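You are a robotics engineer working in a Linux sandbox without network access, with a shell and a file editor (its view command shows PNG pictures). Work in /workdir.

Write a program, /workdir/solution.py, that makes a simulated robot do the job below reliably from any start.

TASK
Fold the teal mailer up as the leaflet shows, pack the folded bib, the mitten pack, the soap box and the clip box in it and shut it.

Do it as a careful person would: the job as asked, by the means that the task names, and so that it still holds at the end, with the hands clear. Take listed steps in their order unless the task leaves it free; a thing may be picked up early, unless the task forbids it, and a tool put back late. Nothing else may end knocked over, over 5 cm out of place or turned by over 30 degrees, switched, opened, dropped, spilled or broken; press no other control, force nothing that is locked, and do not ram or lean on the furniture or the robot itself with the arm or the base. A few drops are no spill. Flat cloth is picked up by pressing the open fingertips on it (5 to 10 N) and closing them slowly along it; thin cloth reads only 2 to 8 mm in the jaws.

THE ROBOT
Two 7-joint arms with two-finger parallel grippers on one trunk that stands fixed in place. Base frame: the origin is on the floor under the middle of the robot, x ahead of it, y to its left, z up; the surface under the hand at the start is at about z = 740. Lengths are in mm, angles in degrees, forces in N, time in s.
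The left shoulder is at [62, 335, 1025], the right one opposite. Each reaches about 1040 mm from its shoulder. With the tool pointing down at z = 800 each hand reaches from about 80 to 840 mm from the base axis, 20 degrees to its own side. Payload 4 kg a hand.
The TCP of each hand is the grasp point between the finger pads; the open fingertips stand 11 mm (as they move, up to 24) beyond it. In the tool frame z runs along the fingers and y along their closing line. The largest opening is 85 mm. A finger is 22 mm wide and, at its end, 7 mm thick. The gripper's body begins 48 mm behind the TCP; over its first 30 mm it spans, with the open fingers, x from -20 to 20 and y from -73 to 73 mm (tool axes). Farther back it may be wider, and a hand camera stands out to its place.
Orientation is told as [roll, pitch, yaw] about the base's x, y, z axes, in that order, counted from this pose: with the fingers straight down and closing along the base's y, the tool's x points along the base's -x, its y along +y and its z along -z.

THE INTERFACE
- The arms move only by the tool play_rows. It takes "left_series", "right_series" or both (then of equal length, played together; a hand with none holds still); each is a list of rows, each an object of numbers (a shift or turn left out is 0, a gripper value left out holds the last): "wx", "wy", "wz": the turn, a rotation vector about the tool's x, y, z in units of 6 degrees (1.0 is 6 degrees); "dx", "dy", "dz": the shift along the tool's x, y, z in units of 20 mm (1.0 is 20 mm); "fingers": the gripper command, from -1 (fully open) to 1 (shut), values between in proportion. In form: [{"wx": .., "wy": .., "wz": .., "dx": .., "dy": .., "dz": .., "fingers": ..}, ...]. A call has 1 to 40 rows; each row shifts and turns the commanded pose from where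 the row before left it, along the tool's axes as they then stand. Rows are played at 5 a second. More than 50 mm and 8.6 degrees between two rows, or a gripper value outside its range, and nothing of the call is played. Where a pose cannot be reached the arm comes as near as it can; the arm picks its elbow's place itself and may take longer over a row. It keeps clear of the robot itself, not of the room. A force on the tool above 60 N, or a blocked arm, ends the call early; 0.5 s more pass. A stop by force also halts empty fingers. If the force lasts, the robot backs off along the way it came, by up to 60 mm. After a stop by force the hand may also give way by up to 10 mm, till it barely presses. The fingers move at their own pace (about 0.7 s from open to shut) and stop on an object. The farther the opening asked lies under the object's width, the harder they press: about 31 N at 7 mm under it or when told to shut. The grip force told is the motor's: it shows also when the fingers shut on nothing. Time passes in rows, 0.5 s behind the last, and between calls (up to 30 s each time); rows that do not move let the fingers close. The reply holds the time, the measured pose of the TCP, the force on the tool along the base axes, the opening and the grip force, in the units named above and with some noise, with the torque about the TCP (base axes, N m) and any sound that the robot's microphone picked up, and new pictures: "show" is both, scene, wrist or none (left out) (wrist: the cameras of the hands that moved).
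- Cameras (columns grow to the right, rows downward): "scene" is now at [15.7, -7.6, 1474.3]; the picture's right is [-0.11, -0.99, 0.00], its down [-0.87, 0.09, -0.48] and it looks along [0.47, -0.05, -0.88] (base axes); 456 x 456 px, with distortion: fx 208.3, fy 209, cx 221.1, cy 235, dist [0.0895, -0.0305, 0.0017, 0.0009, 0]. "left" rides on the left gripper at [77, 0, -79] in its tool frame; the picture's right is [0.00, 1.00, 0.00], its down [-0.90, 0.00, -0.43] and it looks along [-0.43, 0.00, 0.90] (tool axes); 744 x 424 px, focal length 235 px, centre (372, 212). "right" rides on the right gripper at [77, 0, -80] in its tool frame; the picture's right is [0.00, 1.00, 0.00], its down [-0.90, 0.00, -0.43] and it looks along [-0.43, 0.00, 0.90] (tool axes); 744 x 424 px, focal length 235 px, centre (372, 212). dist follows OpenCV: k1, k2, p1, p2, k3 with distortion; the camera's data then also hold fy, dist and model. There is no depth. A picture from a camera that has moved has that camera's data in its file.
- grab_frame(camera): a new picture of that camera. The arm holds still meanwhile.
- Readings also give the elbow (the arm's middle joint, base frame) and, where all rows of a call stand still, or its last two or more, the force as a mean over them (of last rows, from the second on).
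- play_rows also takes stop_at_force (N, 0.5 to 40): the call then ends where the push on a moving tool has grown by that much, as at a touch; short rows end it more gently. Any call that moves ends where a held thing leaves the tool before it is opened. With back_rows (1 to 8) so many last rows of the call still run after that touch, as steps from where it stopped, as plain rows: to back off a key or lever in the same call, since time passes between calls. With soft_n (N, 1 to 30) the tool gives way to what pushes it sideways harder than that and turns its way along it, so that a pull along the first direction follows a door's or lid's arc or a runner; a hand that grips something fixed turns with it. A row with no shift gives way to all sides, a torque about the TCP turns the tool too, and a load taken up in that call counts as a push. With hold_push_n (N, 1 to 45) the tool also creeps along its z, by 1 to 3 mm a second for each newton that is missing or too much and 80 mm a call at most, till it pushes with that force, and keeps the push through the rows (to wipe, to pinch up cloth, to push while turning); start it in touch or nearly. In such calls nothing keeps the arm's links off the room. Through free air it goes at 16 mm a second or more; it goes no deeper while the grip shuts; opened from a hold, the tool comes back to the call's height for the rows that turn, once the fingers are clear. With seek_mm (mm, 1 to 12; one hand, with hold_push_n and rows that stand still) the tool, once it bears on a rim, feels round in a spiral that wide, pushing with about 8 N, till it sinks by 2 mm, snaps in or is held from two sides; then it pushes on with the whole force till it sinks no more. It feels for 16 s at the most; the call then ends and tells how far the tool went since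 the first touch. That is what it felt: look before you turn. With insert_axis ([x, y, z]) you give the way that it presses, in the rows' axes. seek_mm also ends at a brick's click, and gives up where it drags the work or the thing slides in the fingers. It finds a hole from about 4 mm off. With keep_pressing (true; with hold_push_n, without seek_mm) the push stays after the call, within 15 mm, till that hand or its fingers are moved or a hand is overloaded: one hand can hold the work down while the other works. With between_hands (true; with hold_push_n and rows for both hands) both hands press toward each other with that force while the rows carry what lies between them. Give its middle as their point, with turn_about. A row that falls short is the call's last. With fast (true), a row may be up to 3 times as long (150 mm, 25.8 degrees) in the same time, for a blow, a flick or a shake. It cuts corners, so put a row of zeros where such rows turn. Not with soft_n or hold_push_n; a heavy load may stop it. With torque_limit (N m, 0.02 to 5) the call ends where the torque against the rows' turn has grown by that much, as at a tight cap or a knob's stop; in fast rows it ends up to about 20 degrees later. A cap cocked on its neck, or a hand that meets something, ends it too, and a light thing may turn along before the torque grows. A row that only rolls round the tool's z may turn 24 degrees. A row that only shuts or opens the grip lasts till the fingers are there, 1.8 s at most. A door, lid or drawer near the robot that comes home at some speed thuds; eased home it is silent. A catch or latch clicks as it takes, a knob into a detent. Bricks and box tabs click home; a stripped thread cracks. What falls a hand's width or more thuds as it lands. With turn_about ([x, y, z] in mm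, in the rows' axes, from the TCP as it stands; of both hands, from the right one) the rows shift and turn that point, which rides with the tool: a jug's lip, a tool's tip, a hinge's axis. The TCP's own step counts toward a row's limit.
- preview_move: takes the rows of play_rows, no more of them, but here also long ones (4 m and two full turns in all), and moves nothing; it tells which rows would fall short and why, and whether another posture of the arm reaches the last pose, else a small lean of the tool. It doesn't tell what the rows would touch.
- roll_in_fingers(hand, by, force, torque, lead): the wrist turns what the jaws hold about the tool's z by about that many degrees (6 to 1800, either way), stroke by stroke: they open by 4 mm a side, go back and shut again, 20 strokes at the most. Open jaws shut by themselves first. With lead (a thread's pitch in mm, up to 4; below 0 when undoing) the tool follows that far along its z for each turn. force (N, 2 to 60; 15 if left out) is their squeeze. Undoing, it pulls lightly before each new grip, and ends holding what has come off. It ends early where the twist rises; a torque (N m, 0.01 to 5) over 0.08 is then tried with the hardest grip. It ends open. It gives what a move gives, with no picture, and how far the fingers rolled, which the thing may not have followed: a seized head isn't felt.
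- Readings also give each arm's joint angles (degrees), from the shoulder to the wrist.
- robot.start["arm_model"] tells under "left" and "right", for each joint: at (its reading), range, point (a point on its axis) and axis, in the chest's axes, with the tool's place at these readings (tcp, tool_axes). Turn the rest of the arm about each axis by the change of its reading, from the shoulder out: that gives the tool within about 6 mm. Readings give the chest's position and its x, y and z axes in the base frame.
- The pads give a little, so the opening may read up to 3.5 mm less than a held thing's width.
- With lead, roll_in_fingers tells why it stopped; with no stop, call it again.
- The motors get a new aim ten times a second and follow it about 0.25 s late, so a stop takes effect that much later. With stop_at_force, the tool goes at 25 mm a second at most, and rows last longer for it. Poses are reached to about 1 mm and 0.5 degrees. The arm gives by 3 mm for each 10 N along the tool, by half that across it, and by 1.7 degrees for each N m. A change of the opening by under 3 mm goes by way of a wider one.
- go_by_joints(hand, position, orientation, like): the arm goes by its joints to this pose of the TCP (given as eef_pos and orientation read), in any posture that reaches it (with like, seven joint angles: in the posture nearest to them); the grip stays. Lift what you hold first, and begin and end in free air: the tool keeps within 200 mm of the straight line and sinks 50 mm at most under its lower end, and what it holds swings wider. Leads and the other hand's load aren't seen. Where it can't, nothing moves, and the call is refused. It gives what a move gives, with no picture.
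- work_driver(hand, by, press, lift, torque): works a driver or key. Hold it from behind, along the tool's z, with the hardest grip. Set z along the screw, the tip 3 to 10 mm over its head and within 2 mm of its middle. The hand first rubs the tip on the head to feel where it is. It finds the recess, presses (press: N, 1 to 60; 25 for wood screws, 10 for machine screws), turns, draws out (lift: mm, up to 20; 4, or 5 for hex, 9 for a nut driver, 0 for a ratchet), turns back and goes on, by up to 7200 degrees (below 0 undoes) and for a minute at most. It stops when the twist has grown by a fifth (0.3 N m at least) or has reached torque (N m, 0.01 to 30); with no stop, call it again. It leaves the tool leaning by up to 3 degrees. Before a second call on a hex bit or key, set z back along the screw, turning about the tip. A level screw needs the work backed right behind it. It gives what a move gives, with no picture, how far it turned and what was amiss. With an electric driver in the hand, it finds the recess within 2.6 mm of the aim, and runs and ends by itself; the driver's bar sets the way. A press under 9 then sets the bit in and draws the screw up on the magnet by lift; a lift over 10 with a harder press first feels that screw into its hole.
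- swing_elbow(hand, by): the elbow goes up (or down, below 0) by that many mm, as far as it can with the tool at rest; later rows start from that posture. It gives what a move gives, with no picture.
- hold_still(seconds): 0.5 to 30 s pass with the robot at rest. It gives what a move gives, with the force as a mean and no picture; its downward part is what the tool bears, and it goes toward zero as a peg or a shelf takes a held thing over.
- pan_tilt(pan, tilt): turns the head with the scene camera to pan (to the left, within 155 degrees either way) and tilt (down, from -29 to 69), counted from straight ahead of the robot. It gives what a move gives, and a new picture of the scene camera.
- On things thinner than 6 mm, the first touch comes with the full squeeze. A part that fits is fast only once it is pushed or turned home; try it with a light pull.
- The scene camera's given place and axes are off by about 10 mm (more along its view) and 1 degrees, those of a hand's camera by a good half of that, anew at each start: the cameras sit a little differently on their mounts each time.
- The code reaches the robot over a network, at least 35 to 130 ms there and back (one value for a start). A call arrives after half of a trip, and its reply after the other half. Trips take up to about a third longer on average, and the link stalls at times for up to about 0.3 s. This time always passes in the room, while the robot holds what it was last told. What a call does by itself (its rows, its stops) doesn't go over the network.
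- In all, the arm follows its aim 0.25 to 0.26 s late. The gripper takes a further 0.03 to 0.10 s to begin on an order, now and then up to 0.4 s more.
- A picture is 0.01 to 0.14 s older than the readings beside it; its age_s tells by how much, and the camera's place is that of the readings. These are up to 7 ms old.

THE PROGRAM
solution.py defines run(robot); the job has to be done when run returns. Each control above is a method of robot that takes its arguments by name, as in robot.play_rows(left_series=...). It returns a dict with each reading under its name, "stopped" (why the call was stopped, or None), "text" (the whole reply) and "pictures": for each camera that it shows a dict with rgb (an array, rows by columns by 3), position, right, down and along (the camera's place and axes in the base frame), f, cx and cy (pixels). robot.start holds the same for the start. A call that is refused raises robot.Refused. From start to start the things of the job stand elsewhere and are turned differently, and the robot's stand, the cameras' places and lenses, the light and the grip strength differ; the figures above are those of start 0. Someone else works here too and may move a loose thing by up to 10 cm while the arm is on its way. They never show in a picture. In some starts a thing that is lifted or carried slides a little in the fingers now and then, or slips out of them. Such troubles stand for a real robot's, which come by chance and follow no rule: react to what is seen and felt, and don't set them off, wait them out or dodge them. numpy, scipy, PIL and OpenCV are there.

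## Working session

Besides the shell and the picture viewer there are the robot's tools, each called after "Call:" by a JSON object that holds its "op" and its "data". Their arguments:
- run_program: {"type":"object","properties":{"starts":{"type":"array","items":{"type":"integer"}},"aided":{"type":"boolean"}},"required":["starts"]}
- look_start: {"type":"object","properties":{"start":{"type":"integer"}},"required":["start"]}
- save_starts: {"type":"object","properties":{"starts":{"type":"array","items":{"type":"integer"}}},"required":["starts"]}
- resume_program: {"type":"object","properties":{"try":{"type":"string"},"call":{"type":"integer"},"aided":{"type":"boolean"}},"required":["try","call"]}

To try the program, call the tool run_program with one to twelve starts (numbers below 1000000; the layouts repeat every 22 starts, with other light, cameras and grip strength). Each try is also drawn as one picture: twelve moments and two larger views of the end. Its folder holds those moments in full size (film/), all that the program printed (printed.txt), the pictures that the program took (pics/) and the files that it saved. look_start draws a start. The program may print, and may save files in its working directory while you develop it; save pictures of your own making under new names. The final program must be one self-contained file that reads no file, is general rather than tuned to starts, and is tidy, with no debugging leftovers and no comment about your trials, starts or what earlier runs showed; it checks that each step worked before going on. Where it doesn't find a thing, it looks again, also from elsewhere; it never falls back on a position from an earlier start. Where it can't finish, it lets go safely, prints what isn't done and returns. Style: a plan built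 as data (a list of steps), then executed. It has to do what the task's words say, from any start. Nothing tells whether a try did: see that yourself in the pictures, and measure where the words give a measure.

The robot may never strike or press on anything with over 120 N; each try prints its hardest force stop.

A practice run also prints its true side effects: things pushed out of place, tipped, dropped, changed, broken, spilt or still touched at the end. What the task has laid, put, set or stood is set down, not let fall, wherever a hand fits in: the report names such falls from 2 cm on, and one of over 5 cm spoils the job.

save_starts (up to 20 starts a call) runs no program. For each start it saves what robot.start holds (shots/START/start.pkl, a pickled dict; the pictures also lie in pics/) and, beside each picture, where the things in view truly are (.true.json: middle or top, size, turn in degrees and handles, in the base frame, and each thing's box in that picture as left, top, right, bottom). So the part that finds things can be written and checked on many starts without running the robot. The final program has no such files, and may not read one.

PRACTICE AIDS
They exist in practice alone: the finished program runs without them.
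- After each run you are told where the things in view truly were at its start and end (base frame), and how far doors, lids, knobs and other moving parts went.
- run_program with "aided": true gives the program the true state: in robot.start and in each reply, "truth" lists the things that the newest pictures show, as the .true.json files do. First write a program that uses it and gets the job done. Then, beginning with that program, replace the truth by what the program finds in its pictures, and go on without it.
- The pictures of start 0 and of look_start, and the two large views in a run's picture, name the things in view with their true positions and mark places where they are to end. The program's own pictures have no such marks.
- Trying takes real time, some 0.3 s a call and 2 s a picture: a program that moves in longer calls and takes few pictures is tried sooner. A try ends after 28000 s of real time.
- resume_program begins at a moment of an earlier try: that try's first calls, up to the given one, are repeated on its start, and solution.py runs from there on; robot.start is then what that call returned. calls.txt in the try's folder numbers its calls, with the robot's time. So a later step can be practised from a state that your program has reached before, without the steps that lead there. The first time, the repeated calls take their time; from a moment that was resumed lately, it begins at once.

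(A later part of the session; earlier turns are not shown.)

```bash
cd /workdir; grep -n "def clear_hands" -A16 src/e_steps.py; grep -n "lane_to\|retire(" src/e_steps.py | cut -c1-110; (for a in "4 400 0 0" "5 400 0 0" "6 400 0 0" "7 400 0 0" "8 400 0 0" "9 400 0 0" "10 410 0 0" "11 400 0 0" "12 400 0 0" "13 400 0 0" "21 380 0 0" "17 450 0 0" "3 0 1 0.16" "3 0 2 0.16" "3 0 4 0.16" "12 400 5 0.16"; do echo $a; done) | timeout 100 xargs -P2 -I{} sh -c 'o=$(python dev/leaf.py {} 2>&1 | grep -v "^places" | cut -c1-330); echo "== {}
$o"'; cat src/*.py > solution.py; cp solution.py keep/v11.py; python -m py_compile solution.py; awk 'length>120' solution.py | wc -l
```

```text
808:    def clear_hands(self):
809-        """Sets down what is carried, lets go of the mailer and takes both hands up and away."""
810-        if self.carrier:
811-            tool = Tool(self.body, self.carrier)
812-            self.set_down(tool, [*tool.tip[:2], 6])
813-        for hand, grip in self.grips.items():
814-            self.body.go(hand, [grip._replace(tip=[*self.body.pose(hand)[0][:2], grip.tip[2]])], stop_at_force=8)
815-        for hand in HANDS:
816-            self.tool(hand).go(To(width=max(36, self.body.width(hand))), WAIT, WAIT)
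817-        for hand in HANDS:
818-            self.tool(hand).rise(200)
819-            self.park(hand)
820-
821-
552:                    hand, [*self.lane_to(hand, tip - 80 * turn[:, 2], turn), tip], turn, width):
556:    def lane_to(self, hand, point, turn):
567:            self.retire(hand)
575:    def retire(self, hand):
579:            self.body.go(hand, map(To, self.lane_to(hand, [*tip[:2], max(tip[2], 80)], turn)[::-1]))
592:            self.retire(grasp.hand)
594:            lane = self.lane_to(grasp.hand, tip - 80 * turn[:, 2], turn)
616:                tool.go(*(To(point, pace=20) for point in self.lane_to(grasp.hand, tool.tip, turn)[1::-1])
== 4 400 0 0
  aside folded bib [-197.  800. -172.] [-360.  512.    0.]
== 5 400 0 0
  aside clip box [199. 668.  25.] [340. 580.  90.]
== 7 400 0 0

== 6 400 0 0
  aside soap box [220. 455. -43.] [340. 580.  90.]
  aside clip box [ 150.  757. -150.] [356. 464.  90.]
== 8 400 0 0
  aside mitten pack [-231.  809.   15.] [-340.  580.    0.]
== 9 400 0 0
  aside soap box [213. 555.  35.] [340. 580.  90.]
== 10 410 0 0

== 11 400 0 0
  aside folded bib [-258.  577. -120.] [-360.  580.    0.]
== 12 400 0 0
  aside soap box [ 159.  659. -158.] [332. 644.  90.]
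  aside clip box [ 91. 465.  30.] [336. 528.  90.]
== 13 400 0 0
  aside clip box [165. 734. -15.] [288. 632.  90.]
== 21 380 0 0
  aside folded bib [-174.  402.    8.] [-320.  676.    0.]
== 17 450 0 0
  aside folded bib [-52. 803. -72.] [-340.  580.    0.]
  aside mitten pack [-226.  517.  118.] [-324.  696.    0.]
== 3 0 1 0.16
  slip folded bib set_aside 140 279 edge 415
  aside folded bib [105. 701.  60.] [ 674.  579. -176.]
  aside mitten pack [422. 888. 145.] [648. 464.   0.]
9 fold the right back ear in {'bend/drift': (60, [440.0, 617.0, 114.0]), 'bend': (35, [426.0, 644.0, 29.0])}
18 pack the folded bib {'pack/pick/pick': (51, [674.0, 579.0, 6.0]), 'pick/grip2/grip': (52, [673.0, 579.0, 10.0])}
  slip clip box pack 207 -21 edge 219
== 3 0 2 0.16
  aside folded bib [105. 701.  60.] [684. 572. 180.]
  slip mitten pack pick 156 169 edge 304
  slip mitten pack pick 159 163 edge 298
  aside mitten pack [422. 888. 145.] [640. 460. 180.]
1 set aside goods that lie in the way {'set_aside/sd/set_down': (44, [684.0, 572.0, 6.0])}
9 fold the right back ear in {'bend/drift': (60, [440.0, 617.0, 114.0]), 'bend': (35, [426.0, 644.0, 29.0])}
18 pack the folded bib {'pack/pick/pick': (48, [684.0, 572.0, 6.0]), 'pick/grip2/grip': (49, [683.0, 572.0, 10.0])}
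  slip mitten pack pick 360 -64 edge 297
  slip clip box pack 279 -22 edge 270
== 3 0 4 0.16
  aside folded bib [105. 701.  60.] [684. 572. 180.]
  aside mitten pack [422. 888. 145.] [640. 460.   0.]
1 set aside goods that lie in the way {'set_aside/sd/set_down': (44, [684.0, 572.0, 6.0])}
9 fold the right back ear in {'bend/drift': (60, [440.0, 617.0, 114.0]), 'bend': (35, [426.0, 644.0, 29.0])}
18 pack the folded bib {'pack/pick/pick': (48, [684.0, 572.0, 6.0]), 'pick/grip2/grip': (49, [683.0, 572.0, 10.0])}
== 12 400 5 0.16
  aside soap box [ 159.  659. -158.] [332. 644.  90.]
  slip clip box pick 323 361 edge 93
  aside clip box [ 91. 465.  30.] [336. 528.  90.]
  slip folded bib pack -276 -26 edge 84
  slip folded bib pick -272 -11 edge 99
  slip folded bib pack -289 -30 edge 80
  slip soap box pick 330 -22 edge 88
  aside soap box [ 330.  488. -279.] [332. 648.  90.]
0
```

Call:
{"op": "run_program", "data": {"starts": [333,355,312,313,314,316,317,320,321,325]}}

```text
start 333: the program ran to its end; ended at 1816 s after 533 calls; force stops 0; side effects: none; picture: runs/091_start333/film.png
truly, at the start (base frame, mm): teal mailer middle [507.0, -370.0, 741.0], turned -140.0 degrees; folded bib middle [701.0, -105.0, 748.0], turned -30.0 degrees; teal mailer inside top [510.0, -373.0, 743.0], turned -140.0 degrees; mitten pack middle [888.0, -422.0, 748.0], turned 55.0 degrees; soap box middle [205.0, -693.0, 749.0], turned 28.0 degrees; clip box middle [278.0, -568.0, 748.0], turned 51.0 degrees; teal mailer right outer wall middle [403.0, -456.0, 741.0], turned to -0.0 degrees (shut 90.0, open 0.0); teal mailer right wall top middle [376.0, -478.0, 741.0], turned to 0.0 degrees (shut 90.0, open 0.0); teal mailer right back ear middle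 [467.0, -521.0, 741.0], turned to 0.0 degrees (shut 90.0, open 0.0); teal mailer right inner wall middle [350.0, -500.0, 741.0], turned to 0.0 degrees (shut 90.0, open 0.0); teal mailer right front ear middle [352.0, -381.0, 741.0], turned to -0.0 degrees (shut 90.0, open 0.0); teal mailer back wall middle [566.0, -441.0, 741.0], turned to -0.0 degrees (shut 90.0, open 0.0); teal mailer right lid wing middle [535.0, -585.0, 741.0], turned to 0.0 degrees (shut 90.0, open 0.0); teal mailer front wall middle [449.0, -299.0, 741.0], turned to 0.0 degrees (shut 90.0, open 0.0); teal mailer left front ear middle [547.0, -219.0, 741.0], turned to -0.0 degrees (shut 90.0, open 0.0); teal mailer lid middle [624.0, -511.0, 741.0], turned to -0.0 degrees (shut 90.0, open 0.0)
truly, at the end (base frame, mm): teal mailer middle [563.0, -242.0, 741.0], turned -89.0 degrees; folded bib middle [569.0, -182.0, 751.0], turned 0.0 degrees; teal mailer inside top [567.0, -242.0, 743.0], turned -89.0 degrees; mitten pack middle [568.0, -304.0, 751.0], turned 1.0 degrees; soap box middle [588.0, -242.0, 752.0], turned 92.0 degrees; clip box middle [545.0, -243.0, 751.0], turned 91.0 degrees; teal mailer right wall top middle [564.0, -342.0, 804.0], turned to 92.3 degrees (shut 90.0, open 0.0); teal mailer left wall top middle [561.0, -142.0, 804.0], turned to 92.3 degrees (shut 90.0, open 0.0); teal mailer right outer wall middle [564.0, -346.0, 773.0], turned to 89.6 degrees (shut 90.0, open 0.0); teal mailer left outer wall middle [561.0, -139.0, 773.0], turned to 89.6 degrees (shut 90.0, open 0.0); teal mailer right front ear middle [528.0, -343.0, 773.0], turned to 89.5 degrees (shut 90.0, open 0.0); teal mailer right lid wing middle [564.0, -332.0, 779.0], turned to 95.3 degrees (shut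 90.0, open 0.0); teal mailer right inner wall middle [564.0, -339.0, 773.0], turned to 87.1 degrees (shut 90.0, open 0.0); teal mailer left lid wing middle [562.0, -153.0, 779.0], turned to 95.7 degrees (shut 90.0, open 0.0); mailer leaflet middle [716.0, -790.0, 873.0], turned -136.0 degrees; teal mailer lid middle [563.0, -242.0, 802.0], turned to 90.9 degrees (shut 90.0, open 0.0)
truly, parts that move: teal mailer right outer wall turns from 90 (shut) to 0 (open) degrees: -0 at the start, -0 to 90.3 on the way, 89.6 at the end; teal mailer right wall top turns from 90 (shut) to 0 (open) degrees: 0 at the start, 0 to 99.3 on the way, 92.3 at the end; teal mailer right back ear turns from 90 (shut) to 0 (open) degrees: 0 at the start, -40.8 to 153.8 on the way, 89.5 at the end; teal mailer right inner wall turns from 90 (shut) to 0 (open) degrees: 0 at the start, 0 to 108.9 on the way, 87.1 at the end; teal mailer right front ear turns from 90 (shut) to 0 (open) degrees: -0 at the start, -0 to 150.8 on the way, 89.5 at the end; teal mailer back wall turns from 90 (shut) to 0 (open) degrees: -0 at the start, -0 to 151 on the way, 91.2 at the end; teal mailer right lid wing turns from 90 (shut) to 0 (open) degrees: 0 at the start, 0 to 159.6 on the way, 95.3 at the end; teal mailer front wall turns from 90 (shut) to 0 (open) degrees: 0 at the start, 0 to 89.8 on the way, 86.4 at the end
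The mailer is folded, packed and shut.

start 355: the program ran to its end; ended at 1831 s after 566 calls; force stops 0; side effects: none; picture: runs/091_start355/film.png
truly, at the start (base frame, mm): teal mailer middle [507.0, -370.0, 741.0], turned -140.0 degrees; folded bib middle [701.0, -105.0, 748.0], turned -30.0 degrees; teal mailer inside top [510.0, -373.0, 743.0], turned -140.0 degrees; mitten pack middle [888.0, -422.0, 748.0], turned 55.0 degrees; clip box middle [278.0, -568.0, 748.0], turned 51.0 degrees; teal mailer left front ear middle [547.0, -219.0, 741.0], turned to -0.0 degrees (shut 90.0, open 0.0); teal mailer left inner wall middle [665.0, -240.0, 741.0], turned to 0.0 degrees (shut 90.0, open 0.0); teal mailer left wall top middle [638.0, -262.0, 741.0], turned to 0.0 degrees (shut 90.0, open 0.0); teal mailer left outer wall middle [611.0, -284.0, 741.0], turned to -0.0 degrees (shut 90.0, open 0.0); teal mailer right back ear middle [467.0, -521.0, 741.0], turned to 0.0 degrees (shut 90.0, open 0.0); teal mailer right outer wall middle [403.0, -456.0, 741.0], turned to -0.0 degrees (shut 90.0, open 0.0); teal mailer right wall top middle [376.0, -478.0, 741.0], turned to 0.0 degrees (shut 90.0, open 0.0); teal mailer front wall middle [449.0, -299.0, 741.0], turned to 0.0 degrees (shut 90.0, open 0.0); teal mailer right inner wall middle [350.0, -500.0, 741.0], turned to 0.0 degrees (shut 90.0, open 0.0); teal mailer right lid wing middle [535.0, -585.0, 741.0], turned to 0.0 degrees (shut 90.0, open 0.0); teal mailer back wall middle [566.0, -441.0, 741.0], turned to -0.0 degrees (shut 90.0, open 0.0)
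truly, at the end (base frame, mm): teal mailer middle [570.0, -224.0, 741.0], turned -90.0 degrees; folded bib middle [577.0, -166.0, 751.0], turned -1.0 degrees; teal mailer inside top [574.0, -224.0, 743.0], turned -90.0 degrees; mitten pack middle [574.0, -284.0, 751.0], turned 0.0 degrees; soap box middle [598.0, -226.0, 752.0], turned 90.0 degrees; clip box middle [551.0, -225.0, 751.0], turned 90.0 degrees; teal mailer left wall top middle [570.0, -123.0, 805.0], turned to 89.8 degrees (shut 90.0, open 0.0); teal mailer right wall top middle [571.0, -324.0, 805.0], turned to 89.4 degrees (shut 90.0, open 0.0); teal mailer left outer wall middle [570.0, -120.0, 773.0], turned to 89.6 degrees (shut 90.0, open 0.0); teal mailer right outer wall middle [571.0, -327.0, 773.0], turned to 89.6 degrees (shut 90.0, open 0.0); teal mailer left lid wing middle [570.0, -134.0, 779.0], turned to 95.4 degrees (shut 90.0, open 0.0); teal mailer right lid wing middle [571.0, -314.0, 779.0], turned to 93.2 degrees (shut 90.0, open 0.0); teal mailer right inner wall middle [571.0, -320.0, 774.0], turned to 89.9 degrees (shut 90.0, open 0.0); teal mailer right back ear middle [604.0, -323.0, 771.0], turned to 89.5 degrees (shut 90.0, open 0.0); teal mailer right front ear middle [537.0, -324.0, 772.0], turned to 89.5 degrees (shut 90.0, open 0.0); mailer leaflet middle [716.0, -790.0, 873.0], turned -136.0 degrees
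truly, parts that move: teal mailer left front ear turns from 90 (shut) to 0 (open) degrees: -0 at the start, -0 to 151 on the way, 89.5 at the end; teal mailer left inner wall turns from 90 (shut) to 0 (open) degrees: 0 at the start, 0 to 109.3 on the way, 89.5 at the end; teal mailer left wall top turns from 90 (shut) to 0 (open) degrees: 0 at the start, -0.5 to 99.4 on the way, 89.8 at the end; teal mailer left outer wall turns from 90 (shut) to 0 (open) degrees: -0 at the start, -0.3 to 90.4 on the way, 89.6 at the end; teal mailer right back ear turns from 90 (shut) to 0 (open) degrees: 0 at the start, -35 to 151.3 on the way, 89.5 at the end; teal mailer right outer wall turns from 90 (shut) to 0 (open) degrees: -0 at the start, -0 to 90.4 on the way, 89.6 at the end; teal mailer right wall top turns from 90 (shut) to 0 (open) degrees: 0 at the start, 0 to 99.5 on the way, 89.4 at the end; teal mailer front wall turns from 90 (shut) to 0 (open) degrees: 0 at the start, 0 to 89.7 on the way, 89.1 at the end
The mailer is folded, packed and shut.

start 312: the program ran to its end; ended at 1455 s after 488 calls; force stops 0; side effects: none; picture: runs/091_start312/film.png
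truly, at the start (base frame, mm): teal mailer middle [521.0, 4.0, 741.0], turned -104.0 degrees; folded bib middle [800.0, 197.0, 748.0], turned 98.0 degrees; teal mailer inside top [524.0, 3.0, 743.0], turned -104.0 degrees; mitten pack middle [626.0, 332.0, 748.0], turned -22.0 degrees; soap box middle [503.0, -457.0, 749.0], turned -31.0 degrees; clip box middle [572.0, -364.0, 748.0], turned 160.0 degrees; teal mailer left front ear middle [464.0, 149.0, 741.0], turned to -0.0 degrees (shut 90.0, open 0.0); teal mailer right inner wall middle [470.0, -194.0, 741.0], turned to 0.0 degrees (shut 90.0, open 0.0); teal mailer right wall top middle [478.0, -161.0, 741.0], turned to 0.0 degrees (shut 90.0, open 0.0); teal mailer front wall middle [432.0, 26.0, 741.0], turned to 0.0 degrees (shut 90.0, open 0.0); teal mailer left outer wall middle [554.0, 134.0, 741.0], turned to -0.0 degrees (shut 90.0, open 0.0); teal mailer right outer wall middle [487.0, -127.0, 741.0], turned to -0.0 degrees (shut 90.0, open 0.0); teal mailer left wall top middle [563.0, 168.0, 741.0], turned to 0.0 degrees (shut 90.0, open 0.0); teal mailer right back ear middle [577.0, -142.0, 741.0], turned to 0.0 degrees (shut 90.0, open 0.0); teal mailer left inner wall middle [572.0, 201.0, 741.0], turned to 0.0 degrees (shut 90.0, open 0.0); teal mailer right front ear middle [401.0, -97.0, 741.0], turned to -0.0 degrees (shut 90.0, open 0.0)
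truly, at the end (base frame, mm): teal mailer middle [515.0, -1.0, 741.0], turned -89.0 degrees; folded bib middle [522.0, 58.0, 751.0], turned -179.0 degrees; teal mailer inside top [519.0, -1.0, 743.0], turned -89.0 degrees; mitten pack middle [522.0, -62.0, 751.0], turned -177.0 degrees; soap box middle [542.0, -3.0, 752.0], turned 92.0 degrees; clip box middle [496.0, -4.0, 751.0], turned -89.0 degrees; teal mailer left wall top middle [513.0, 99.0, 804.0], turned to 93.0 degrees (shut 90.0, open 0.0); teal mailer right wall top middle [517.0, -101.0, 804.0], turned to 91.8 degrees (shut 90.0, open 0.0); teal mailer left outer wall middle [513.0, 102.0, 773.0], turned to 89.6 degrees (shut 90.0, open 0.0); teal mailer right outer wall middle [517.0, -105.0, 773.0], turned to 89.6 degrees (shut 90.0, open 0.0); teal mailer left lid wing middle [514.0, 89.0, 779.0], turned to 95.7 degrees (shut 90.0, open 0.0); teal mailer left inner wall middle [513.0, 95.0, 773.0], turned to 86.3 degrees (shut 90.0, open 0.0); teal mailer right lid wing middle [517.0, -92.0, 779.0], turned to 93.8 degrees (shut 90.0, open 0.0); teal mailer right front ear middle [482.0, -102.0, 773.0], turned to 89.5 degrees (shut 90.0, open 0.0); teal mailer right inner wall middle [517.0, -98.0, 773.0], turned to 87.6 degrees (shut 90.0, open 0.0); teal mailer lid middle [515.0, -1.0, 802.0], turned to 91.0 degrees (shut 90.0, open 0.0)
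truly, parts that move: teal mailer left front ear turns from 90 (shut) to 0 (open) degrees: -0 at the start, -0 to 151.6 on the way, 89.6 at the end; teal mailer right inner wall turns from 90 (shut) to 0 (open) degrees: 0 at the start, 0 to 102.8 on the way, 87.6 at the end; teal mailer right wall top turns from 90 (shut) to 0 (open) degrees: 0 at the start, 0 to 99.2 on the way, 91.8 at the end; teal mailer front wall turns from 90 (shut) to 0 (open) degrees: 0 at the start, 0 to 89.8 on the way, 86.4 at the end; teal mailer left outer wall turns from 90 (shut) to 0 (open) degrees: -0 at the start, -0.1 to 90.4 on the way, 89.6 at the end; teal mailer right outer wall turns from 90 (shut) to 0 (open) degrees: -0 at the start, -0 to 90.3 on the way, 89.6 at the end; teal mailer left wall top turns from 90 (shut) to 0 (open) degrees: 0 at the start, -0.5 to 99.3 on the way, 93 at the end; teal mailer right back ear turns from 90 (shut) to 0 (open) degrees: 0 at the start, -51.6 to 149.4 on the way, 89.5 at the end
The mailer is folded, packed and shut.

start 313: the program ran to its end; ended at 1481 s after 497 calls; force stops 0; side effects: none; picture: runs/091_start313/film.png
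truly, at the start (base frame, mm): teal mailer middle [511.0, 45.0, 741.0], turned -79.0 degrees; folded bib middle [766.0, 286.0, 748.0], turned -63.0 degrees; teal mailer inside top [515.0, 46.0, 743.0], turned -79.0 degrees; mitten pack middle [704.0, 449.0, 748.0], turned -52.0 degrees; soap box middle [754.0, -278.0, 749.0], turned 170.0 degrees; clip box middle [668.0, -199.0, 748.0], turned -65.0 degrees; teal mailer right inner wall middle [551.0, -155.0, 741.0], turned to 0.0 degrees (shut 90.0, open 0.0); teal mailer right wall top middle [544.0, -121.0, 741.0], turned to 0.0 degrees (shut 90.0, open 0.0); teal mailer right outer wall middle [537.0, -87.0, 741.0], turned to -0.0 degrees (shut 90.0, open 0.0); teal mailer right front ear middle [447.0, -97.0, 741.0], turned to -0.0 degrees (shut 90.0, open 0.0); teal mailer left wall top middle [478.0, 212.0, 741.0], turned to 0.0 degrees (shut 90.0, open 0.0); teal mailer left inner wall middle [472.0, 246.0, 741.0], turned to 0.0 degrees (shut 90.0, open 0.0); teal mailer left outer wall middle [485.0, 178.0, 741.0], turned to -0.0 degrees (shut 90.0, open 0.0); teal mailer left back ear middle [576.0, 187.0, 741.0], turned to 0.0 degrees (shut 90.0, open 0.0); teal mailer right back ear middle [625.0, -62.0, 741.0], turned to 0.0 degrees (shut 90.0, open 0.0); teal mailer left front ear middle [398.0, 152.0, 741.0], turned to -0.0 degrees (shut 90.0, open 0.0)
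truly, at the end (base frame, mm): teal mailer middle [520.0, 55.0, 741.0], turned -91.0 degrees; folded bib middle [528.0, 113.0, 751.0], turned -2.0 degrees; teal mailer inside top [524.0, 55.0, 743.0], turned -91.0 degrees; mitten pack middle [523.0, -7.0, 751.0], turned 178.0 degrees; soap box middle [549.0, 53.0, 752.0], turned 88.0 degrees; clip box middle [501.0, 54.0, 751.0], turned 89.0 degrees; teal mailer left wall top middle [523.0, 155.0, 804.0], turned to 90.9 degrees (shut 90.0, open 0.0); teal mailer right wall top middle [518.0, -45.0, 804.0], turned to 92.5 degrees (shut 90.0, open 0.0); teal mailer left outer wall middle [523.0, 158.0, 773.0], turned to 89.6 degrees (shut 90.0, open 0.0); teal mailer right outer wall middle [518.0, -49.0, 773.0], turned to 89.6 degrees (shut 90.0, open 0.0); teal mailer left lid wing middle [523.0, 145.0, 779.0], turned to 95.5 degrees (shut 90.0, open 0.0); teal mailer left inner wall middle [522.0, 151.0, 773.0], turned to 88.4 degrees (shut 90.0, open 0.0); teal mailer right lid wing middle [519.0, -35.0, 779.0], turned to 95.1 degrees (shut 90.0, open 0.0); teal mailer right inner wall middle [518.0, -41.0, 773.0], turned to 86.9 degrees (shut 90.0, open 0.0); teal mailer right front ear middle [484.0, -44.0, 772.0], turned to 89.5 degrees (shut 90.0, open 0.0); teal mailer lid middle [521.0, 55.0, 802.0], turned to 91.0 degrees (shut 90.0, open 0.0)
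truly, parts that move: teal mailer right inner wall turns from 90 (shut) to 0 (open) degrees: 0 at the start, -0.1 to 100.1 on the way, 86.9 at the end; teal mailer right wall top turns from 90 (shut) to 0 (open) degrees: 0 at the start, 0 to 99.5 on the way, 92.5 at the end; teal mailer right outer wall turns from 90 (shut) to 0 (open) degrees: -0 at the start, -0 to 90.4 on the way, 89.6 at the end; teal mailer right front ear turns from 90 (shut) to 0 (open) degrees: -0 at the start, -0 to 152 on the way, 89.5 at the end; teal mailer left wall top turns from 90 (shut) to 0 (open) degrees: 0 at the start, -0.5 to 99.4 on the way, 90.9 at the end; teal mailer left inner wall turns from 90 (shut) to 0 (open) degrees: 0 at the start, 0 to 104.7 on the way, 88.4 at the end; teal mailer left outer wall turns from 90 (shut) to 0 (open) degrees: -0 at the start, -1.1 to 90.4 on the way, 89.6 at the end; teal mailer left back ear turns from 90 (shut) to 0 (open) degrees: 0 at the start, -43.2 to 144.8 on the way, 89.5 at the end
The mailer is folded, packed and shut.

start 314: the program ran to its end; ended at 1494 s after 514 calls; force stops 0; side effects: none; picture: runs/091_start314/film.png
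truly, at the start (base frame, mm): teal mailer middle [534.0, 91.0, 741.0], turned -103.0 degrees; folded bib middle [658.0, 369.0, 748.0], turned 20.0 degrees; teal mailer inside top [538.0, 90.0, 743.0], turned -103.0 degrees; mitten pack middle [471.0, 342.0, 748.0], turned 138.0 degrees; soap box middle [455.0, -220.0, 749.0], turned -133.0 degrees; clip box middle [757.0, -150.0, 748.0], turned 120.0 degrees; teal mailer left inner wall middle [581.0, 290.0, 741.0], turned to 0.0 degrees (shut 90.0, open 0.0); teal mailer left wall top middle [573.0, 256.0, 741.0], turned to 0.0 degrees (shut 90.0, open 0.0); teal mailer left outer wall middle [565.0, 222.0, 741.0], turned to -0.0 degrees (shut 90.0, open 0.0); teal mailer left front ear middle [475.0, 235.0, 741.0], turned to -0.0 degrees (shut 90.0, open 0.0); teal mailer left back ear middle [651.0, 194.0, 741.0], turned to 0.0 degrees (shut 90.0, open 0.0); teal mailer right inner wall middle [487.0, -108.0, 741.0], turned to 0.0 degrees (shut 90.0, open 0.0); teal mailer right wall top middle [495.0, -74.0, 741.0], turned to 0.0 degrees (shut 90.0, open 0.0); teal mailer right outer wall middle [503.0, -41.0, 741.0], turned to -0.0 degrees (shut 90.0, open 0.0); teal mailer right front ear middle [416.0, -12.0, 741.0], turned to -0.0 degrees (shut 90.0, open 0.0); teal mailer front wall middle [445.0, 112.0, 741.0], turned to 0.0 degrees (shut 90.0, open 0.0)
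truly, at the end (base frame, mm): teal mailer middle [518.0, -5.0, 741.0], turned -91.0 degrees; folded bib middle [523.0, 54.0, 751.0], turned 179.0 degrees; teal mailer inside top [522.0, -5.0, 743.0], turned -91.0 degrees; mitten pack middle [523.0, -65.0, 751.0], turned 2.0 degrees; soap box middle [549.0, -7.0, 752.0], turned -91.0 degrees; clip box middle [500.0, -6.0, 751.0], turned 90.0 degrees; teal mailer left wall top middle [520.0, 95.0, 805.0], turned to 89.0 degrees (shut 90.0, open 0.0); teal mailer right wall top middle [517.0, -106.0, 804.0], turned to 90.5 degrees (shut 90.0, open 0.0); teal mailer left outer wall middle [520.0, 98.0, 773.0], turned to 89.6 degrees (shut 90.0, open 0.0); teal mailer right outer wall middle [517.0, -109.0, 773.0], turned to 89.6 degrees (shut 90.0, open 0.0); teal mailer left inner wall middle [520.0, 91.0, 774.0], turned to 90.3 degrees (shut 90.0, open 0.0); teal mailer left lid wing middle [520.0, 84.0, 779.0], turned to 95.5 degrees (shut 90.0, open 0.0); teal mailer right lid wing middle [518.0, -96.0, 779.0], turned to 94.5 degrees (shut 90.0, open 0.0); teal mailer right front ear middle [482.0, -105.0, 773.0], turned to 89.5 degrees (shut 90.0, open 0.0); teal mailer right inner wall middle [517.0, -102.0, 773.0], turned to 88.8 degrees (shut 90.0, open 0.0); blue plug middle [583.0, -555.0, 746.0], turned -90.0 degrees
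truly, parts that move: teal mailer left inner wall turns from 90 (shut) to 0 (open) degrees: 0 at the start, 0 to 110.1 on the way, 90.3 at the end; teal mailer left wall top turns from 90 (shut) to 0 (open) degrees: 0 at the start, -0.5 to 99.4 on the way, 89 at the end; teal mailer left outer wall turns from 90 (shut) to 0 (open) degrees: -0 at the start, -0.4 to 90.4 on the way, 89.6 at the end; teal mailer left front ear turns from 90 (shut) to 0 (open) degrees: -0 at the start, -0 to 152 on the way, 89.7 at the end; teal mailer left back ear turns from 90 (shut) to 0 (open) degrees: 0 at the start, -47.6 to 146.9 on the way, 89.5 at the end; teal mailer right inner wall turns from 90 (shut) to 0 (open) degrees: 0 at the start, 0 to 109.3 on the way, 88.8 at the end; teal mailer right wall top turns from 90 (shut) to 0 (open) degrees: 0 at the start, 0 to 99.5 on the way, 90.5 at the end; teal mailer right outer wall turns from 90 (shut) to 0 (open) degrees: -0 at the start, -0 to 90.4 on the way, 89.6 at the end
The mailer is folded, packed and shut.

start 316: the program ran to its end; ended at 1489 s after 523 calls; force stops 0; side effects: none; picture: runs/091_start316/film.png
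truly, at the start (base frame, mm): teal mailer middle [610.0, -25.0, 741.0], turned -86.0 degrees; folded bib middle [503.0, 356.0, 748.0], turned -126.0 degrees; teal mailer inside top [614.0, -25.0, 743.0], turned -86.0 degrees; mitten pack middle [809.0, 231.0, 748.0], turned -75.0 degrees; soap box middle [599.0, -396.0, 749.0], turned -94.0 degrees; clip box middle [498.0, -324.0, 748.0], turned -127.0 degrees; teal mailer left inner wall middle [596.0, 179.0, 741.0], turned to 0.0 degrees (shut 90.0, open 0.0); teal mailer left front ear middle [511.0, 95.0, 741.0], turned to -0.0 degrees (shut 90.0, open 0.0); teal mailer left wall top middle [598.0, 144.0, 741.0], turned to 0.0 degrees (shut 90.0, open 0.0); teal mailer right front ear middle [528.0, -158.0, 741.0], turned to -0.0 degrees (shut 90.0, open 0.0); teal mailer left outer wall middle [601.0, 110.0, 741.0], turned to -0.0 degrees (shut 90.0, open 0.0); teal mailer right inner wall middle [624.0, -229.0, 741.0], turned to 0.0 degrees (shut 90.0, open 0.0); teal mailer right wall top middle [621.0, -195.0, 741.0], turned to 0.0 degrees (shut 90.0, open 0.0); teal mailer right outer wall middle [619.0, -160.0, 741.0], turned to -0.0 degrees (shut 90.0, open 0.0); teal mailer left back ear middle [692.0, 108.0, 741.0], turned to 0.0 degrees (shut 90.0, open 0.0); teal mailer front wall middle [518.0, -31.0, 741.0], turned to 0.0 degrees (shut 90.0, open 0.0)
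truly, at the end (base frame, mm): teal mailer middle [518.0, -5.0, 741.0], turned -90.0 degrees; folded bib middle [522.0, 53.0, 751.0], turned 180.0 degrees; teal mailer inside top [522.0, -5.0, 743.0], turned -90.0 degrees; mitten pack middle [523.0, -66.0, 751.0], turned 0.0 degrees; soap box middle [546.0, -7.0, 752.0], turned 91.0 degrees; clip box middle [502.0, -6.0, 751.0], turned -91.0 degrees; teal mailer left wall top middle [518.0, 95.0, 804.0], turned to 92.0 degrees (shut 90.0, open 0.0); teal mailer right wall top middle [518.0, -105.0, 805.0], turned to 90.3 degrees (shut 90.0, open 0.0); teal mailer left outer wall middle [518.0, 99.0, 773.0], turned to 89.6 degrees (shut 90.0, open 0.0); teal mailer right outer wall middle [518.0, -108.0, 773.0], turned to 89.6 degrees (shut 90.0, open 0.0); teal mailer left lid wing middle [518.0, 86.0, 779.0], turned to 92.9 degrees (shut 90.0, open 0.0); teal mailer right lid wing middle [519.0, -96.0, 779.0], turned to 91.6 degrees (shut 90.0, open 0.0); teal mailer right front ear middle [483.0, -105.0, 773.0], turned to 89.5 degrees (shut 90.0, open 0.0); teal mailer right inner wall middle [518.0, -101.0, 773.0], turned to 89.1 degrees (shut 90.0, open 0.0); teal mailer lid middle [518.0, -5.0, 802.0], turned to 90.8 degrees (shut 90.0, open 0.0); teal mailer tuck flap middle [460.0, -5.0, 772.0], turned to 88.7 degrees (shut 90.0, open 0.0)
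truly, parts that move: teal mailer left inner wall turns from 90 (shut) to 0 (open) degrees: 0 at the start, 0 to 110.3 on the way, 87.4 at the end; teal mailer left front ear turns from 90 (shut) to 0 (open) degrees: -0 at the start, -0 to 153.3 on the way, 89.7 at the end; teal mailer left wall top turns from 90 (shut) to 0 (open) degrees: 0 at the start, -0.5 to 99.3 on the way, 92 at the end; teal mailer right front ear turns from 90 (shut) to 0 (open) degrees: -0 at the start, -0.1 to 153.7 on the way, 89.5 at the end; teal mailer left outer wall turns from 90 (shut) to 0 (open) degrees: -0 at the start, -1.1 to 90.4 on the way, 89.6 at the end; teal mailer right inner wall turns from 90 (shut) to 0 (open) degrees: 0 at the start, 0 to 110 on the way, 89.1 at the end; teal mailer right wall top turns from 90 (shut) to 0 (open) degrees: 0 at the start, -0.1 to 98.8 on the way, 90.3 at the end; teal mailer right outer wall turns from 90 (shut) to 0 (open) degrees: -0 at the start, -0 to 90.3 on the way, 89.6 at the end
The mailer is folded, packed and shut.

start 317: the program ran to its end; ended at 1575 s after 539 calls; force stops 0; side effects: none; picture: runs/091_start317/film.png
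truly, at the start (base frame, mm): teal mailer middle [573.0, 102.0, 741.0], turned -76.0 degrees; folded bib middle [653.0, 400.0, 748.0], turned 82.0 degrees; teal mailer inside top [576.0, 103.0, 743.0], turned -76.0 degrees; mitten pack middle [759.0, 367.0, 748.0], turned -27.0 degrees; soap box middle [555.0, -213.0, 749.0], turned -55.0 degrees; clip box middle [758.0, -184.0, 748.0], turned 171.0 degrees; teal mailer right front ear middle [516.0, -43.0, 741.0], turned to -0.0 degrees (shut 90.0, open 0.0); teal mailer left inner wall middle [522.0, 300.0, 741.0], turned to 0.0 degrees (shut 90.0, open 0.0); teal mailer right inner wall middle [623.0, -95.0, 741.0], turned to 0.0 degrees (shut 90.0, open 0.0); teal mailer right wall top middle [615.0, -62.0, 741.0], turned to 0.0 degrees (shut 90.0, open 0.0); teal mailer left wall top middle [530.0, 267.0, 741.0], turned to 0.0 degrees (shut 90.0, open 0.0); teal mailer right outer wall middle [606.0, -28.0, 741.0], turned to -0.0 degrees (shut 90.0, open 0.0); teal mailer left outer wall middle [539.0, 233.0, 741.0], turned to -0.0 degrees (shut 90.0, open 0.0); teal mailer left back ear middle [629.0, 248.0, 741.0], turned to 0.0 degrees (shut 90.0, open 0.0); teal mailer left lid wing middle [721.0, 260.0, 741.0], turned to 0.0 degrees (shut 90.0, open 0.0); teal mailer left front ear middle [453.0, 202.0, 741.0], turned to -0.0 degrees (shut 90.0, open 0.0)
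truly, at the end (base frame, mm): teal mailer middle [518.0, -5.0, 741.0], turned -91.0 degrees; folded bib middle [528.0, 54.0, 751.0], turned -2.0 degrees; teal mailer inside top [522.0, -5.0, 743.0], turned -91.0 degrees; mitten pack middle [522.0, -65.0, 751.0], turned 1.0 degrees; soap box middle [546.0, -6.0, 752.0], turned -93.0 degrees; clip box middle [496.0, -5.0, 751.0], turned 88.0 degrees; teal mailer left wall top middle [520.0, 95.0, 804.0], turned to 91.9 degrees (shut 90.0, open 0.0); teal mailer right wall top middle [516.0, -105.0, 805.0], turned to 89.0 degrees (shut 90.0, open 0.0); teal mailer left outer wall middle [520.0, 98.0, 773.0], turned to 89.6 degrees (shut 90.0, open 0.0); teal mailer right outer wall middle [516.0, -109.0, 773.0], turned to 89.6 degrees (shut 90.0, open 0.0); teal mailer left lid wing middle [520.0, 85.0, 779.0], turned to 94.0 degrees (shut 90.0, open 0.0); teal mailer left inner wall middle [520.0, 91.0, 773.0], turned to 87.4 degrees (shut 90.0, open 0.0); teal mailer right inner wall middle [516.0, -102.0, 774.0], turned to 90.3 degrees (shut 90.0, open 0.0); teal mailer right lid wing middle [516.0, -95.0, 779.0], turned to 95.4 degrees (shut 90.0, open 0.0); teal mailer right front ear middle [481.0, -105.0, 773.0], turned to 89.5 degrees (shut 90.0, open 0.0); teal mailer lid middle [518.0, -5.0, 802.0], turned to 90.9 degrees (shut 90.0, open 0.0)
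truly, parts that move: teal mailer right front ear turns from 90 (shut) to 0 (open) degrees: -0 at the start, -0 to 149.6 on the way, 89.5 at the end; teal mailer left inner wall turns from 90 (shut) to 0 (open) degrees: 0 at the start, 0 to 99.8 on the way, 87.4 at the end; teal mailer right inner wall turns from 90 (shut) to 0 (open) degrees: 0 at the start, 0 to 110 on the way, 90.3 at the end; teal mailer right wall top turns from 90 (shut) to 0 (open) degrees: 0 at the start, 0 to 99.4 on the way, 89 at the end; teal mailer left wall top turns from 90 (shut) to 0 (open) degrees: 0 at the start, -0.5 to 99.4 on the way, 91.9 at the end; teal mailer right outer wall turns from 90 (shut) to 0 (open) degrees: -0 at the start, -0 to 90.4 on the way, 89.6 at the end; teal mailer left outer wall turns from 90 (shut) to 0 (open) degrees: -0 at the start, -0.4 to 90.4 on the way, 89.6 at the end; teal mailer left back ear turns from 90 (shut) to 0 (open) degrees: 0 at the start, -46.3 to 146.3 on the way, 89.5 at the end
The mailer is folded, packed and shut.

start 320: the program ran to its end; ended at 1778 s after 626 calls; force stops 0; side effects: none; picture: runs/091_start320/film.png
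truly, at the start (base frame, mm): teal mailer middle [559.0, 204.0, 741.0], turned -146.0 degrees; folded bib middle [683.0, 436.0, 748.0], turned -172.0 degrees; teal mailer inside top [561.0, 201.0, 743.0], turned -146.0 degrees; mitten pack middle [444.0, 435.0, 748.0], turned 61.0 degrees; soap box middle [659.0, -159.0, 749.0], turned 112.0 degrees; clip box middle [465.0, -91.0, 748.0], turned -60.0 degrees; teal mailer right back ear middle [504.0, 58.0, 741.0], turned to 0.0 degrees (shut 90.0, open 0.0); teal mailer right lid wing middle [566.0, -12.0, 741.0], turned to 0.0 degrees (shut 90.0, open 0.0); teal mailer right inner wall middle [389.0, 90.0, 741.0], turned to 0.0 degrees (shut 90.0, open 0.0); teal mailer right wall top middle [418.0, 109.0, 741.0], turned to -0.0 degrees (shut 90.0, open 0.0); teal mailer right outer wall middle [447.0, 129.0, 741.0], turned to -0.0 degrees (shut 90.0, open 0.0); teal mailer lid middle [661.0, 53.0, 741.0], turned to -0.0 degrees (shut 90.0, open 0.0); teal mailer back wall middle [610.0, 128.0, 741.0], turned to -0.0 degrees (shut 90.0, open 0.0); teal mailer left front ear middle [613.0, 351.0, 741.0], turned to -0.0 degrees (shut 90.0, open 0.0); teal mailer tuck flap middle [709.0, -19.0, 741.0], turned to -0.0 degrees (shut 90.0, open 0.0); teal mailer front wall middle [507.0, 280.0, 741.0], turned to 0.0 degrees (shut 90.0, open 0.0)
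truly, at the end (base frame, mm): teal mailer middle [518.0, -13.0, 741.0], turned -92.0 degrees; folded bib middle [528.0, 46.0, 751.0], turned 177.0 degrees; teal mailer inside top [522.0, -13.0, 743.0], turned -92.0 degrees; mitten pack middle [519.0, -72.0, 751.0], turned 178.0 degrees; soap box middle [546.0, -14.0, 752.0], turned 89.0 degrees; clip box middle [502.0, -12.0, 751.0], turned -92.0 degrees; teal mailer left wall top middle [522.0, 87.0, 804.0], turned to 90.6 degrees (shut 90.0, open 0.0); teal mailer right wall top middle [515.0, -113.0, 805.0], turned to 90.2 degrees (shut 90.0, open 0.0); teal mailer left outer wall middle [522.0, 90.0, 773.0], turned to 89.6 degrees (shut 90.0, open 0.0); teal mailer right outer wall middle [514.0, -116.0, 773.0], turned to 89.6 degrees (shut 90.0, open 0.0); teal mailer left lid wing middle [522.0, 78.0, 779.0], turned to 91.9 degrees (shut 90.0, open 0.0); teal mailer left inner wall middle [522.0, 83.0, 773.0], turned to 88.7 degrees (shut 90.0, open 0.0); teal mailer right lid wing middle [515.0, -103.0, 779.0], turned to 95.2 degrees (shut 90.0, open 0.0); teal mailer right front ear middle [480.0, -112.0, 773.0], turned to 89.5 degrees (shut 90.0, open 0.0); teal mailer right inner wall middle [515.0, -109.0, 773.0], turned to 89.1 degrees (shut 90.0, open 0.0); blue plug middle [582.0, -505.0, 746.0], turned -90.0 degrees
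truly, parts that move: teal mailer right back ear turns from 90 (shut) to 0 (open) degrees: 0 at the start, -40.6 to 147 on the way, 89.5 at the end; teal mailer right lid wing turns from 90 (shut) to 0 (open) degrees: 0 at the start, 0 to 160.3 on the way, 95.2 at the end; teal mailer right inner wall turns from 90 (shut) to 0 (open) degrees: 0 at the start, 0 to 109.9 on the way, 89.1 at the end; teal mailer right wall top turns from 90 (shut) to 0 (open) degrees: -0 at the start, -0.1 to 99 on the way, 90.2 at the end; teal mailer right outer wall turns from 90 (shut) to 0 (open) degrees: -0 at the start, -0 to 90.1 on the way, 89.6 at the end; teal mailer lid turns from 90 (shut) to 0 (open) degrees: -0 at the start, -5.5 to 91 on the way, 91 at the end; teal mailer back wall turns from 90 (shut) to 0 (open) degrees: -0 at the start, -0 to 151 on the way, 91.2 at the end; teal mailer left front ear turns from 90 (shut) to 0 (open) degrees: -0 at the start, -0 to 156.9 on the way, 89.8 at the end
The mailer is folded, packed and shut.

start 321: the program ran to its end; ended at 1450 s after 481 calls; force stops 0; side effects: none; picture: runs/091_start321/film.png
truly, at the start (base frame, mm): teal mailer middle [498.0, -16.0, 741.0], turned -69.0 degrees; folded bib middle [511.0, 327.0, 748.0], turned 178.0 degrees; teal mailer inside top [502.0, -14.0, 743.0], turned -69.0 degrees; mitten pack middle [690.0, 302.0, 748.0], turned -34.0 degrees; soap box middle [555.0, -378.0, 749.0], turned -69.0 degrees; clip box middle [734.0, -165.0, 748.0], turned -105.0 degrees; teal mailer right outer wall middle [547.0, -142.0, 741.0], turned to -0.0 degrees (shut 90.0, open 0.0); teal mailer right wall top middle [559.0, -174.0, 741.0], turned to 0.0 degrees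 (shut 90.0, open 0.0); teal mailer right front ear middle [459.0, -167.0, 741.0], turned to -0.0 degrees (shut 90.0, open 0.0); teal mailer right inner wall middle [572.0, -206.0, 741.0], turned to 0.0 degrees (shut 90.0, open 0.0); teal mailer right back ear middle [629.0, -102.0, 741.0], turned to 0.0 degrees (shut 90.0, open 0.0); teal mailer front wall middle [413.0, -49.0, 741.0], turned to 0.0 degrees (shut 90.0, open 0.0); teal mailer back wall middle [584.0, 17.0, 741.0], turned to -0.0 degrees (shut 90.0, open 0.0); teal mailer left inner wall middle [425.0, 175.0, 741.0], turned to 0.0 degrees (shut 90.0, open 0.0); teal mailer left wall top middle [437.0, 143.0, 741.0], turned to 0.0 degrees (shut 90.0, open 0.0); teal mailer left back ear middle [537.0, 135.0, 741.0], turned to 0.0 degrees (shut 90.0, open 0.0)
truly, at the end (base frame, mm): teal mailer middle [521.0, -7.0, 741.0], turned -93.0 degrees; folded bib middle [532.0, 53.0, 751.0], turned -3.0 degrees; teal mailer inside top [525.0, -7.0, 743.0], turned -93.0 degrees; mitten pack middle [520.0, -66.0, 751.0], turned 177.0 degrees; soap box middle [551.0, -10.0, 752.0], turned 87.0 degrees; clip box middle [504.0, -8.0, 751.0], turned -93.0 degrees; teal mailer left wall top middle [526.0, 93.0, 805.0], turned to 89.8 degrees (shut 90.0, open 0.0); teal mailer right wall top middle [517.0, -107.0, 804.0], turned to 91.7 degrees (shut 90.0, open 0.0); teal mailer left outer wall middle [526.0, 96.0, 773.0], turned to 89.6 degrees (shut 90.0, open 0.0); teal mailer right outer wall middle [516.0, -111.0, 773.0], turned to 89.6 degrees (shut 90.0, open 0.0); teal mailer left lid wing middle [526.0, 83.0, 779.0], turned to 94.0 degrees (shut 90.0, open 0.0); teal mailer right lid wing middle [517.0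, -97.0, 779.0], turned to 94.9 degrees (shut 90.0, open 0.0); teal mailer right inner wall middle [517.0, -104.0, 773.0], turned to 87.6 degrees (shut 90.0, open 0.0); teal mailer right front ear middle [483.0, -106.0, 772.0], turned to 89.5 degrees (shut 90.0, open 0.0); teal mailer lid middle [521.0, -7.0, 802.0], turned to 91.0 degrees (shut 90.0, open 0.0); teal mailer front wall middle [460.0, -4.0, 773.0], turned to 89.1 degrees (shut 90.0, open 0.0)
truly, parts that move: teal mailer right outer wall turns from 90 (shut) to 0 (open) degrees: -0 at the start, -0 to 90.3 on the way, 89.6 at the end; teal mailer right wall top turns from 90 (shut) to 0 (open) degrees: 0 at the start, 0 to 99.4 on the way, 91.7 at the end; teal mailer right front ear turns from 90 (shut) to 0 (open) degrees: -0 at the start, -0 to 151.3 on the way, 89.5 at the end; teal mailer right inner wall turns from 90 (shut) to 0 (open) degrees: 0 at the start, 0 to 109.6 on the way, 87.6 at the end; teal mailer right back ear turns from 90 (shut) to 0 (open) degrees: 0 at the start, -39.5 to 152.4 on the way, 89.5 at the end; teal mailer front wall turns from 90 (shut) to 0 (open) degrees: 0 at the start, 0 to 89.8 on the way, 89.1 at the end; teal mailer back wall turns from 90 (shut) to 0 (open) degrees: -0 at the start, -0 to 150.7 on the way, 91.2 at the end; teal mailer left inner wall turns from 90 (shut) to 0 (open) degrees: 0 at the start, 0 to 110.2 on the way, 89.5 at the end
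The mailer is folded, packed and shut.

start 325: the program ran to its end; ended at 1593 s after 533 calls; force stops 0; side effects: none; picture: runs/091_start325/film.png
truly, at the start (base frame, mm): teal mailer middle [583.0, -118.0, 741.0], turned -103.0 degrees; folded bib middle [803.0, 52.0, 748.0], turned -162.0 degrees; teal mailer inside top [587.0, -119.0, 743.0], turned -103.0 degrees; mitten pack middle [517.0, 226.0, 748.0], turned 28.0 degrees; soap box middle [670.0, -379.0, 749.0], turned 116.0 degrees; clip box middle [599.0, -516.0, 748.0], turned 79.0 degrees; teal mailer right inner wall middle [536.0, -317.0, 741.0], turned to 0.0 degrees (shut 90.0, open 0.0); teal mailer right wall top middle [543.0, -283.0, 741.0], turned to 0.0 degrees (shut 90.0, open 0.0); teal mailer left front ear middle [524.0, 26.0, 741.0], turned to -0.0 degrees (shut 90.0, open 0.0); teal mailer right outer wall middle [552.0, -249.0, 741.0], turned to -0.0 degrees (shut 90.0, open 0.0); teal mailer right front ear middle [465.0, -221.0, 741.0], turned to -0.0 degrees (shut 90.0, open 0.0); teal mailer front wall middle [494.0, -97.0, 741.0], turned to 0.0 degrees (shut 90.0, open 0.0); teal mailer right back ear middle [642.0, -263.0, 741.0], turned to 0.0 degrees (shut 90.0, open 0.0); teal mailer left outer wall middle [614.0, 13.0, 741.0], turned to -0.0 degrees (shut 90.0, open 0.0); teal mailer left wall top middle [622.0, 47.0, 741.0], turned to 0.0 degrees (shut 90.0, open 0.0); teal mailer left inner wall middle [630.0, 80.0, 741.0], turned to 0.0 degrees (shut 90.0, open 0.0)
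truly, at the end (base frame, mm): teal mailer middle [516.0, -7.0, 741.0], turned -92.0 degrees; folded bib middle [528.0, 54.0, 751.0], turned 174.0 degrees; teal mailer inside top [520.0, -7.0, 743.0], turned -92.0 degrees; mitten pack middle [516.0, -69.0, 751.0], turned 178.0 degrees; soap box middle [541.0, -7.0, 752.0], turned 88.0 degrees; clip box middle [496.0, -6.0, 751.0], turned -93.0 degrees; teal mailer left wall top middle [520.0, 93.0, 805.0], turned to 89.8 degrees (shut 90.0, open 0.0); teal mailer right wall top middle [513.0, -107.0, 805.0], turned to 89.8 degrees (shut 90.0, open 0.0); teal mailer left outer wall middle [520.0, 96.0, 773.0], turned to 89.6 degrees (shut 90.0, open 0.0); teal mailer right outer wall middle [513.0, -110.0, 773.0], turned to 89.6 degrees (shut 90.0, open 0.0); teal mailer left lid wing middle [520.0, 83.0, 779.0], turned to 94.6 degrees (shut 90.0, open 0.0); teal mailer right front ear middle [477.0, -106.0, 773.0], turned to 89.5 degrees (shut 90.0, open 0.0); teal mailer left inner wall middle [520.0, 89.0, 774.0], turned to 89.5 degrees (shut 90.0, open 0.0); teal mailer right inner wall middle [513.0, -103.0, 774.0], turned to 89.5 degrees (shut 90.0, open 0.0); teal mailer right lid wing middle [513.0, -97.0, 779.0], turned to 95.4 degrees (shut 90.0, open 0.0); teal mailer lid middle [516.0, -7.0, 802.0], turned to 91.0 degrees (shut 90.0, open 0.0)
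truly, parts that move: teal mailer right inner wall turns from 90 (shut) to 0 (open) degrees: 0 at the start, 0 to 109.3 on the way, 89.5 at the end; teal mailer right wall top turns from 90 (shut) to 0 (open) degrees: 0 at the start, 0 to 98.5 on the way, 89.8 at the end; teal mailer left front ear turns from 90 (shut) to 0 (open) degrees: -0 at the start, -0 to 147.7 on the way, 89.5 at the end; teal mailer right outer wall turns from 90 (shut) to 0 (open) degrees: -0 at the start, -0 to 90 on the way, 89.6 at the end; teal mailer right front ear turns from 90 (shut) to 0 (open) degrees: -0 at the start, -0 to 147.8 on the way, 89.5 at the end; teal mailer front wall turns from 90 (shut) to 0 (open) degrees: 0 at the start, 0 to 89.8 on the way, 86.1 at the end; teal mailer right back ear turns from 90 (shut) to 0 (open) degrees: 0 at the start, -45.3 to 150 on the way, 89.5 at the end; teal mailer left outer wall turns from 90 (shut) to 0 (open) degrees: -0 at the start, -0.2 to 90.4 on the way, 89.6 at the end
The mailer is folded, packed and shut.
```

```bash
cd /workdir; python - <<'E'
from PIL import Image, ImageDraw
import glob, numpy as np
ds=sorted(glob.glob('runs/091*'))
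W=Image.new('RGB',(2000,1100))
for i,d in enumerate(ds):
    fs=sorted(glob.glob(f'{d}/film/*.png'))
    a,b=(np.array(Image.open(f).convert('L')) for f in (fs[0],fs[-1]))
    im=Image.fromarray(np.dstack([a,b,b])); w,h=im.size
    im=im.crop((int(w*.19),int(h*.1),int(w*.81),int(h*.8))).resize((400,320)); ImageDraw.Draw(im).text((3,3),d[-3:],fill='yellow'); W.paste(im,(i%5*400,i//5*550))
    ps=sorted(glob.glob(d+'/pics/*.png')); print(d,len(ps))
    W.paste(Image.open(ps[-1]).convert('RGB').resize((400,228)),(i%5*400,i//5*550+320))
W.save('/tmp/d.png')
fs=sorted(glob.glob('runs/091_start355/pics/*.png'))+sorted(glob.glob('runs/091_start320/pics/*.png'))
W=Image.new('RGB',(2000,114*(len(fs)//10+1)))
for i,f in enumerate(fs):
    im=Image.open(f).convert('RGB').resize((200,114)); ImageDraw.Draw(im).text((3,3),f[14:17]+' '+f.split('/')[-1][:5],fill='red'); W.paste(im,(i%10*200,i//10*114))
W.save('/tmp/s.png')
E
cmp solution.py runs/091_start333/solution.py && echo same; grep -n -i "dbg\|truth\|pickle\|open(" solution.py
```

```text
runs/091_start312 58
runs/091_start313 59
runs/091_start314 59
runs/091_start316 57
runs/091_start317 62
runs/091_start320 71
runs/091_start321 57
runs/091_start325 60
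runs/091_start333 66
runs/091_start355 70
same
```

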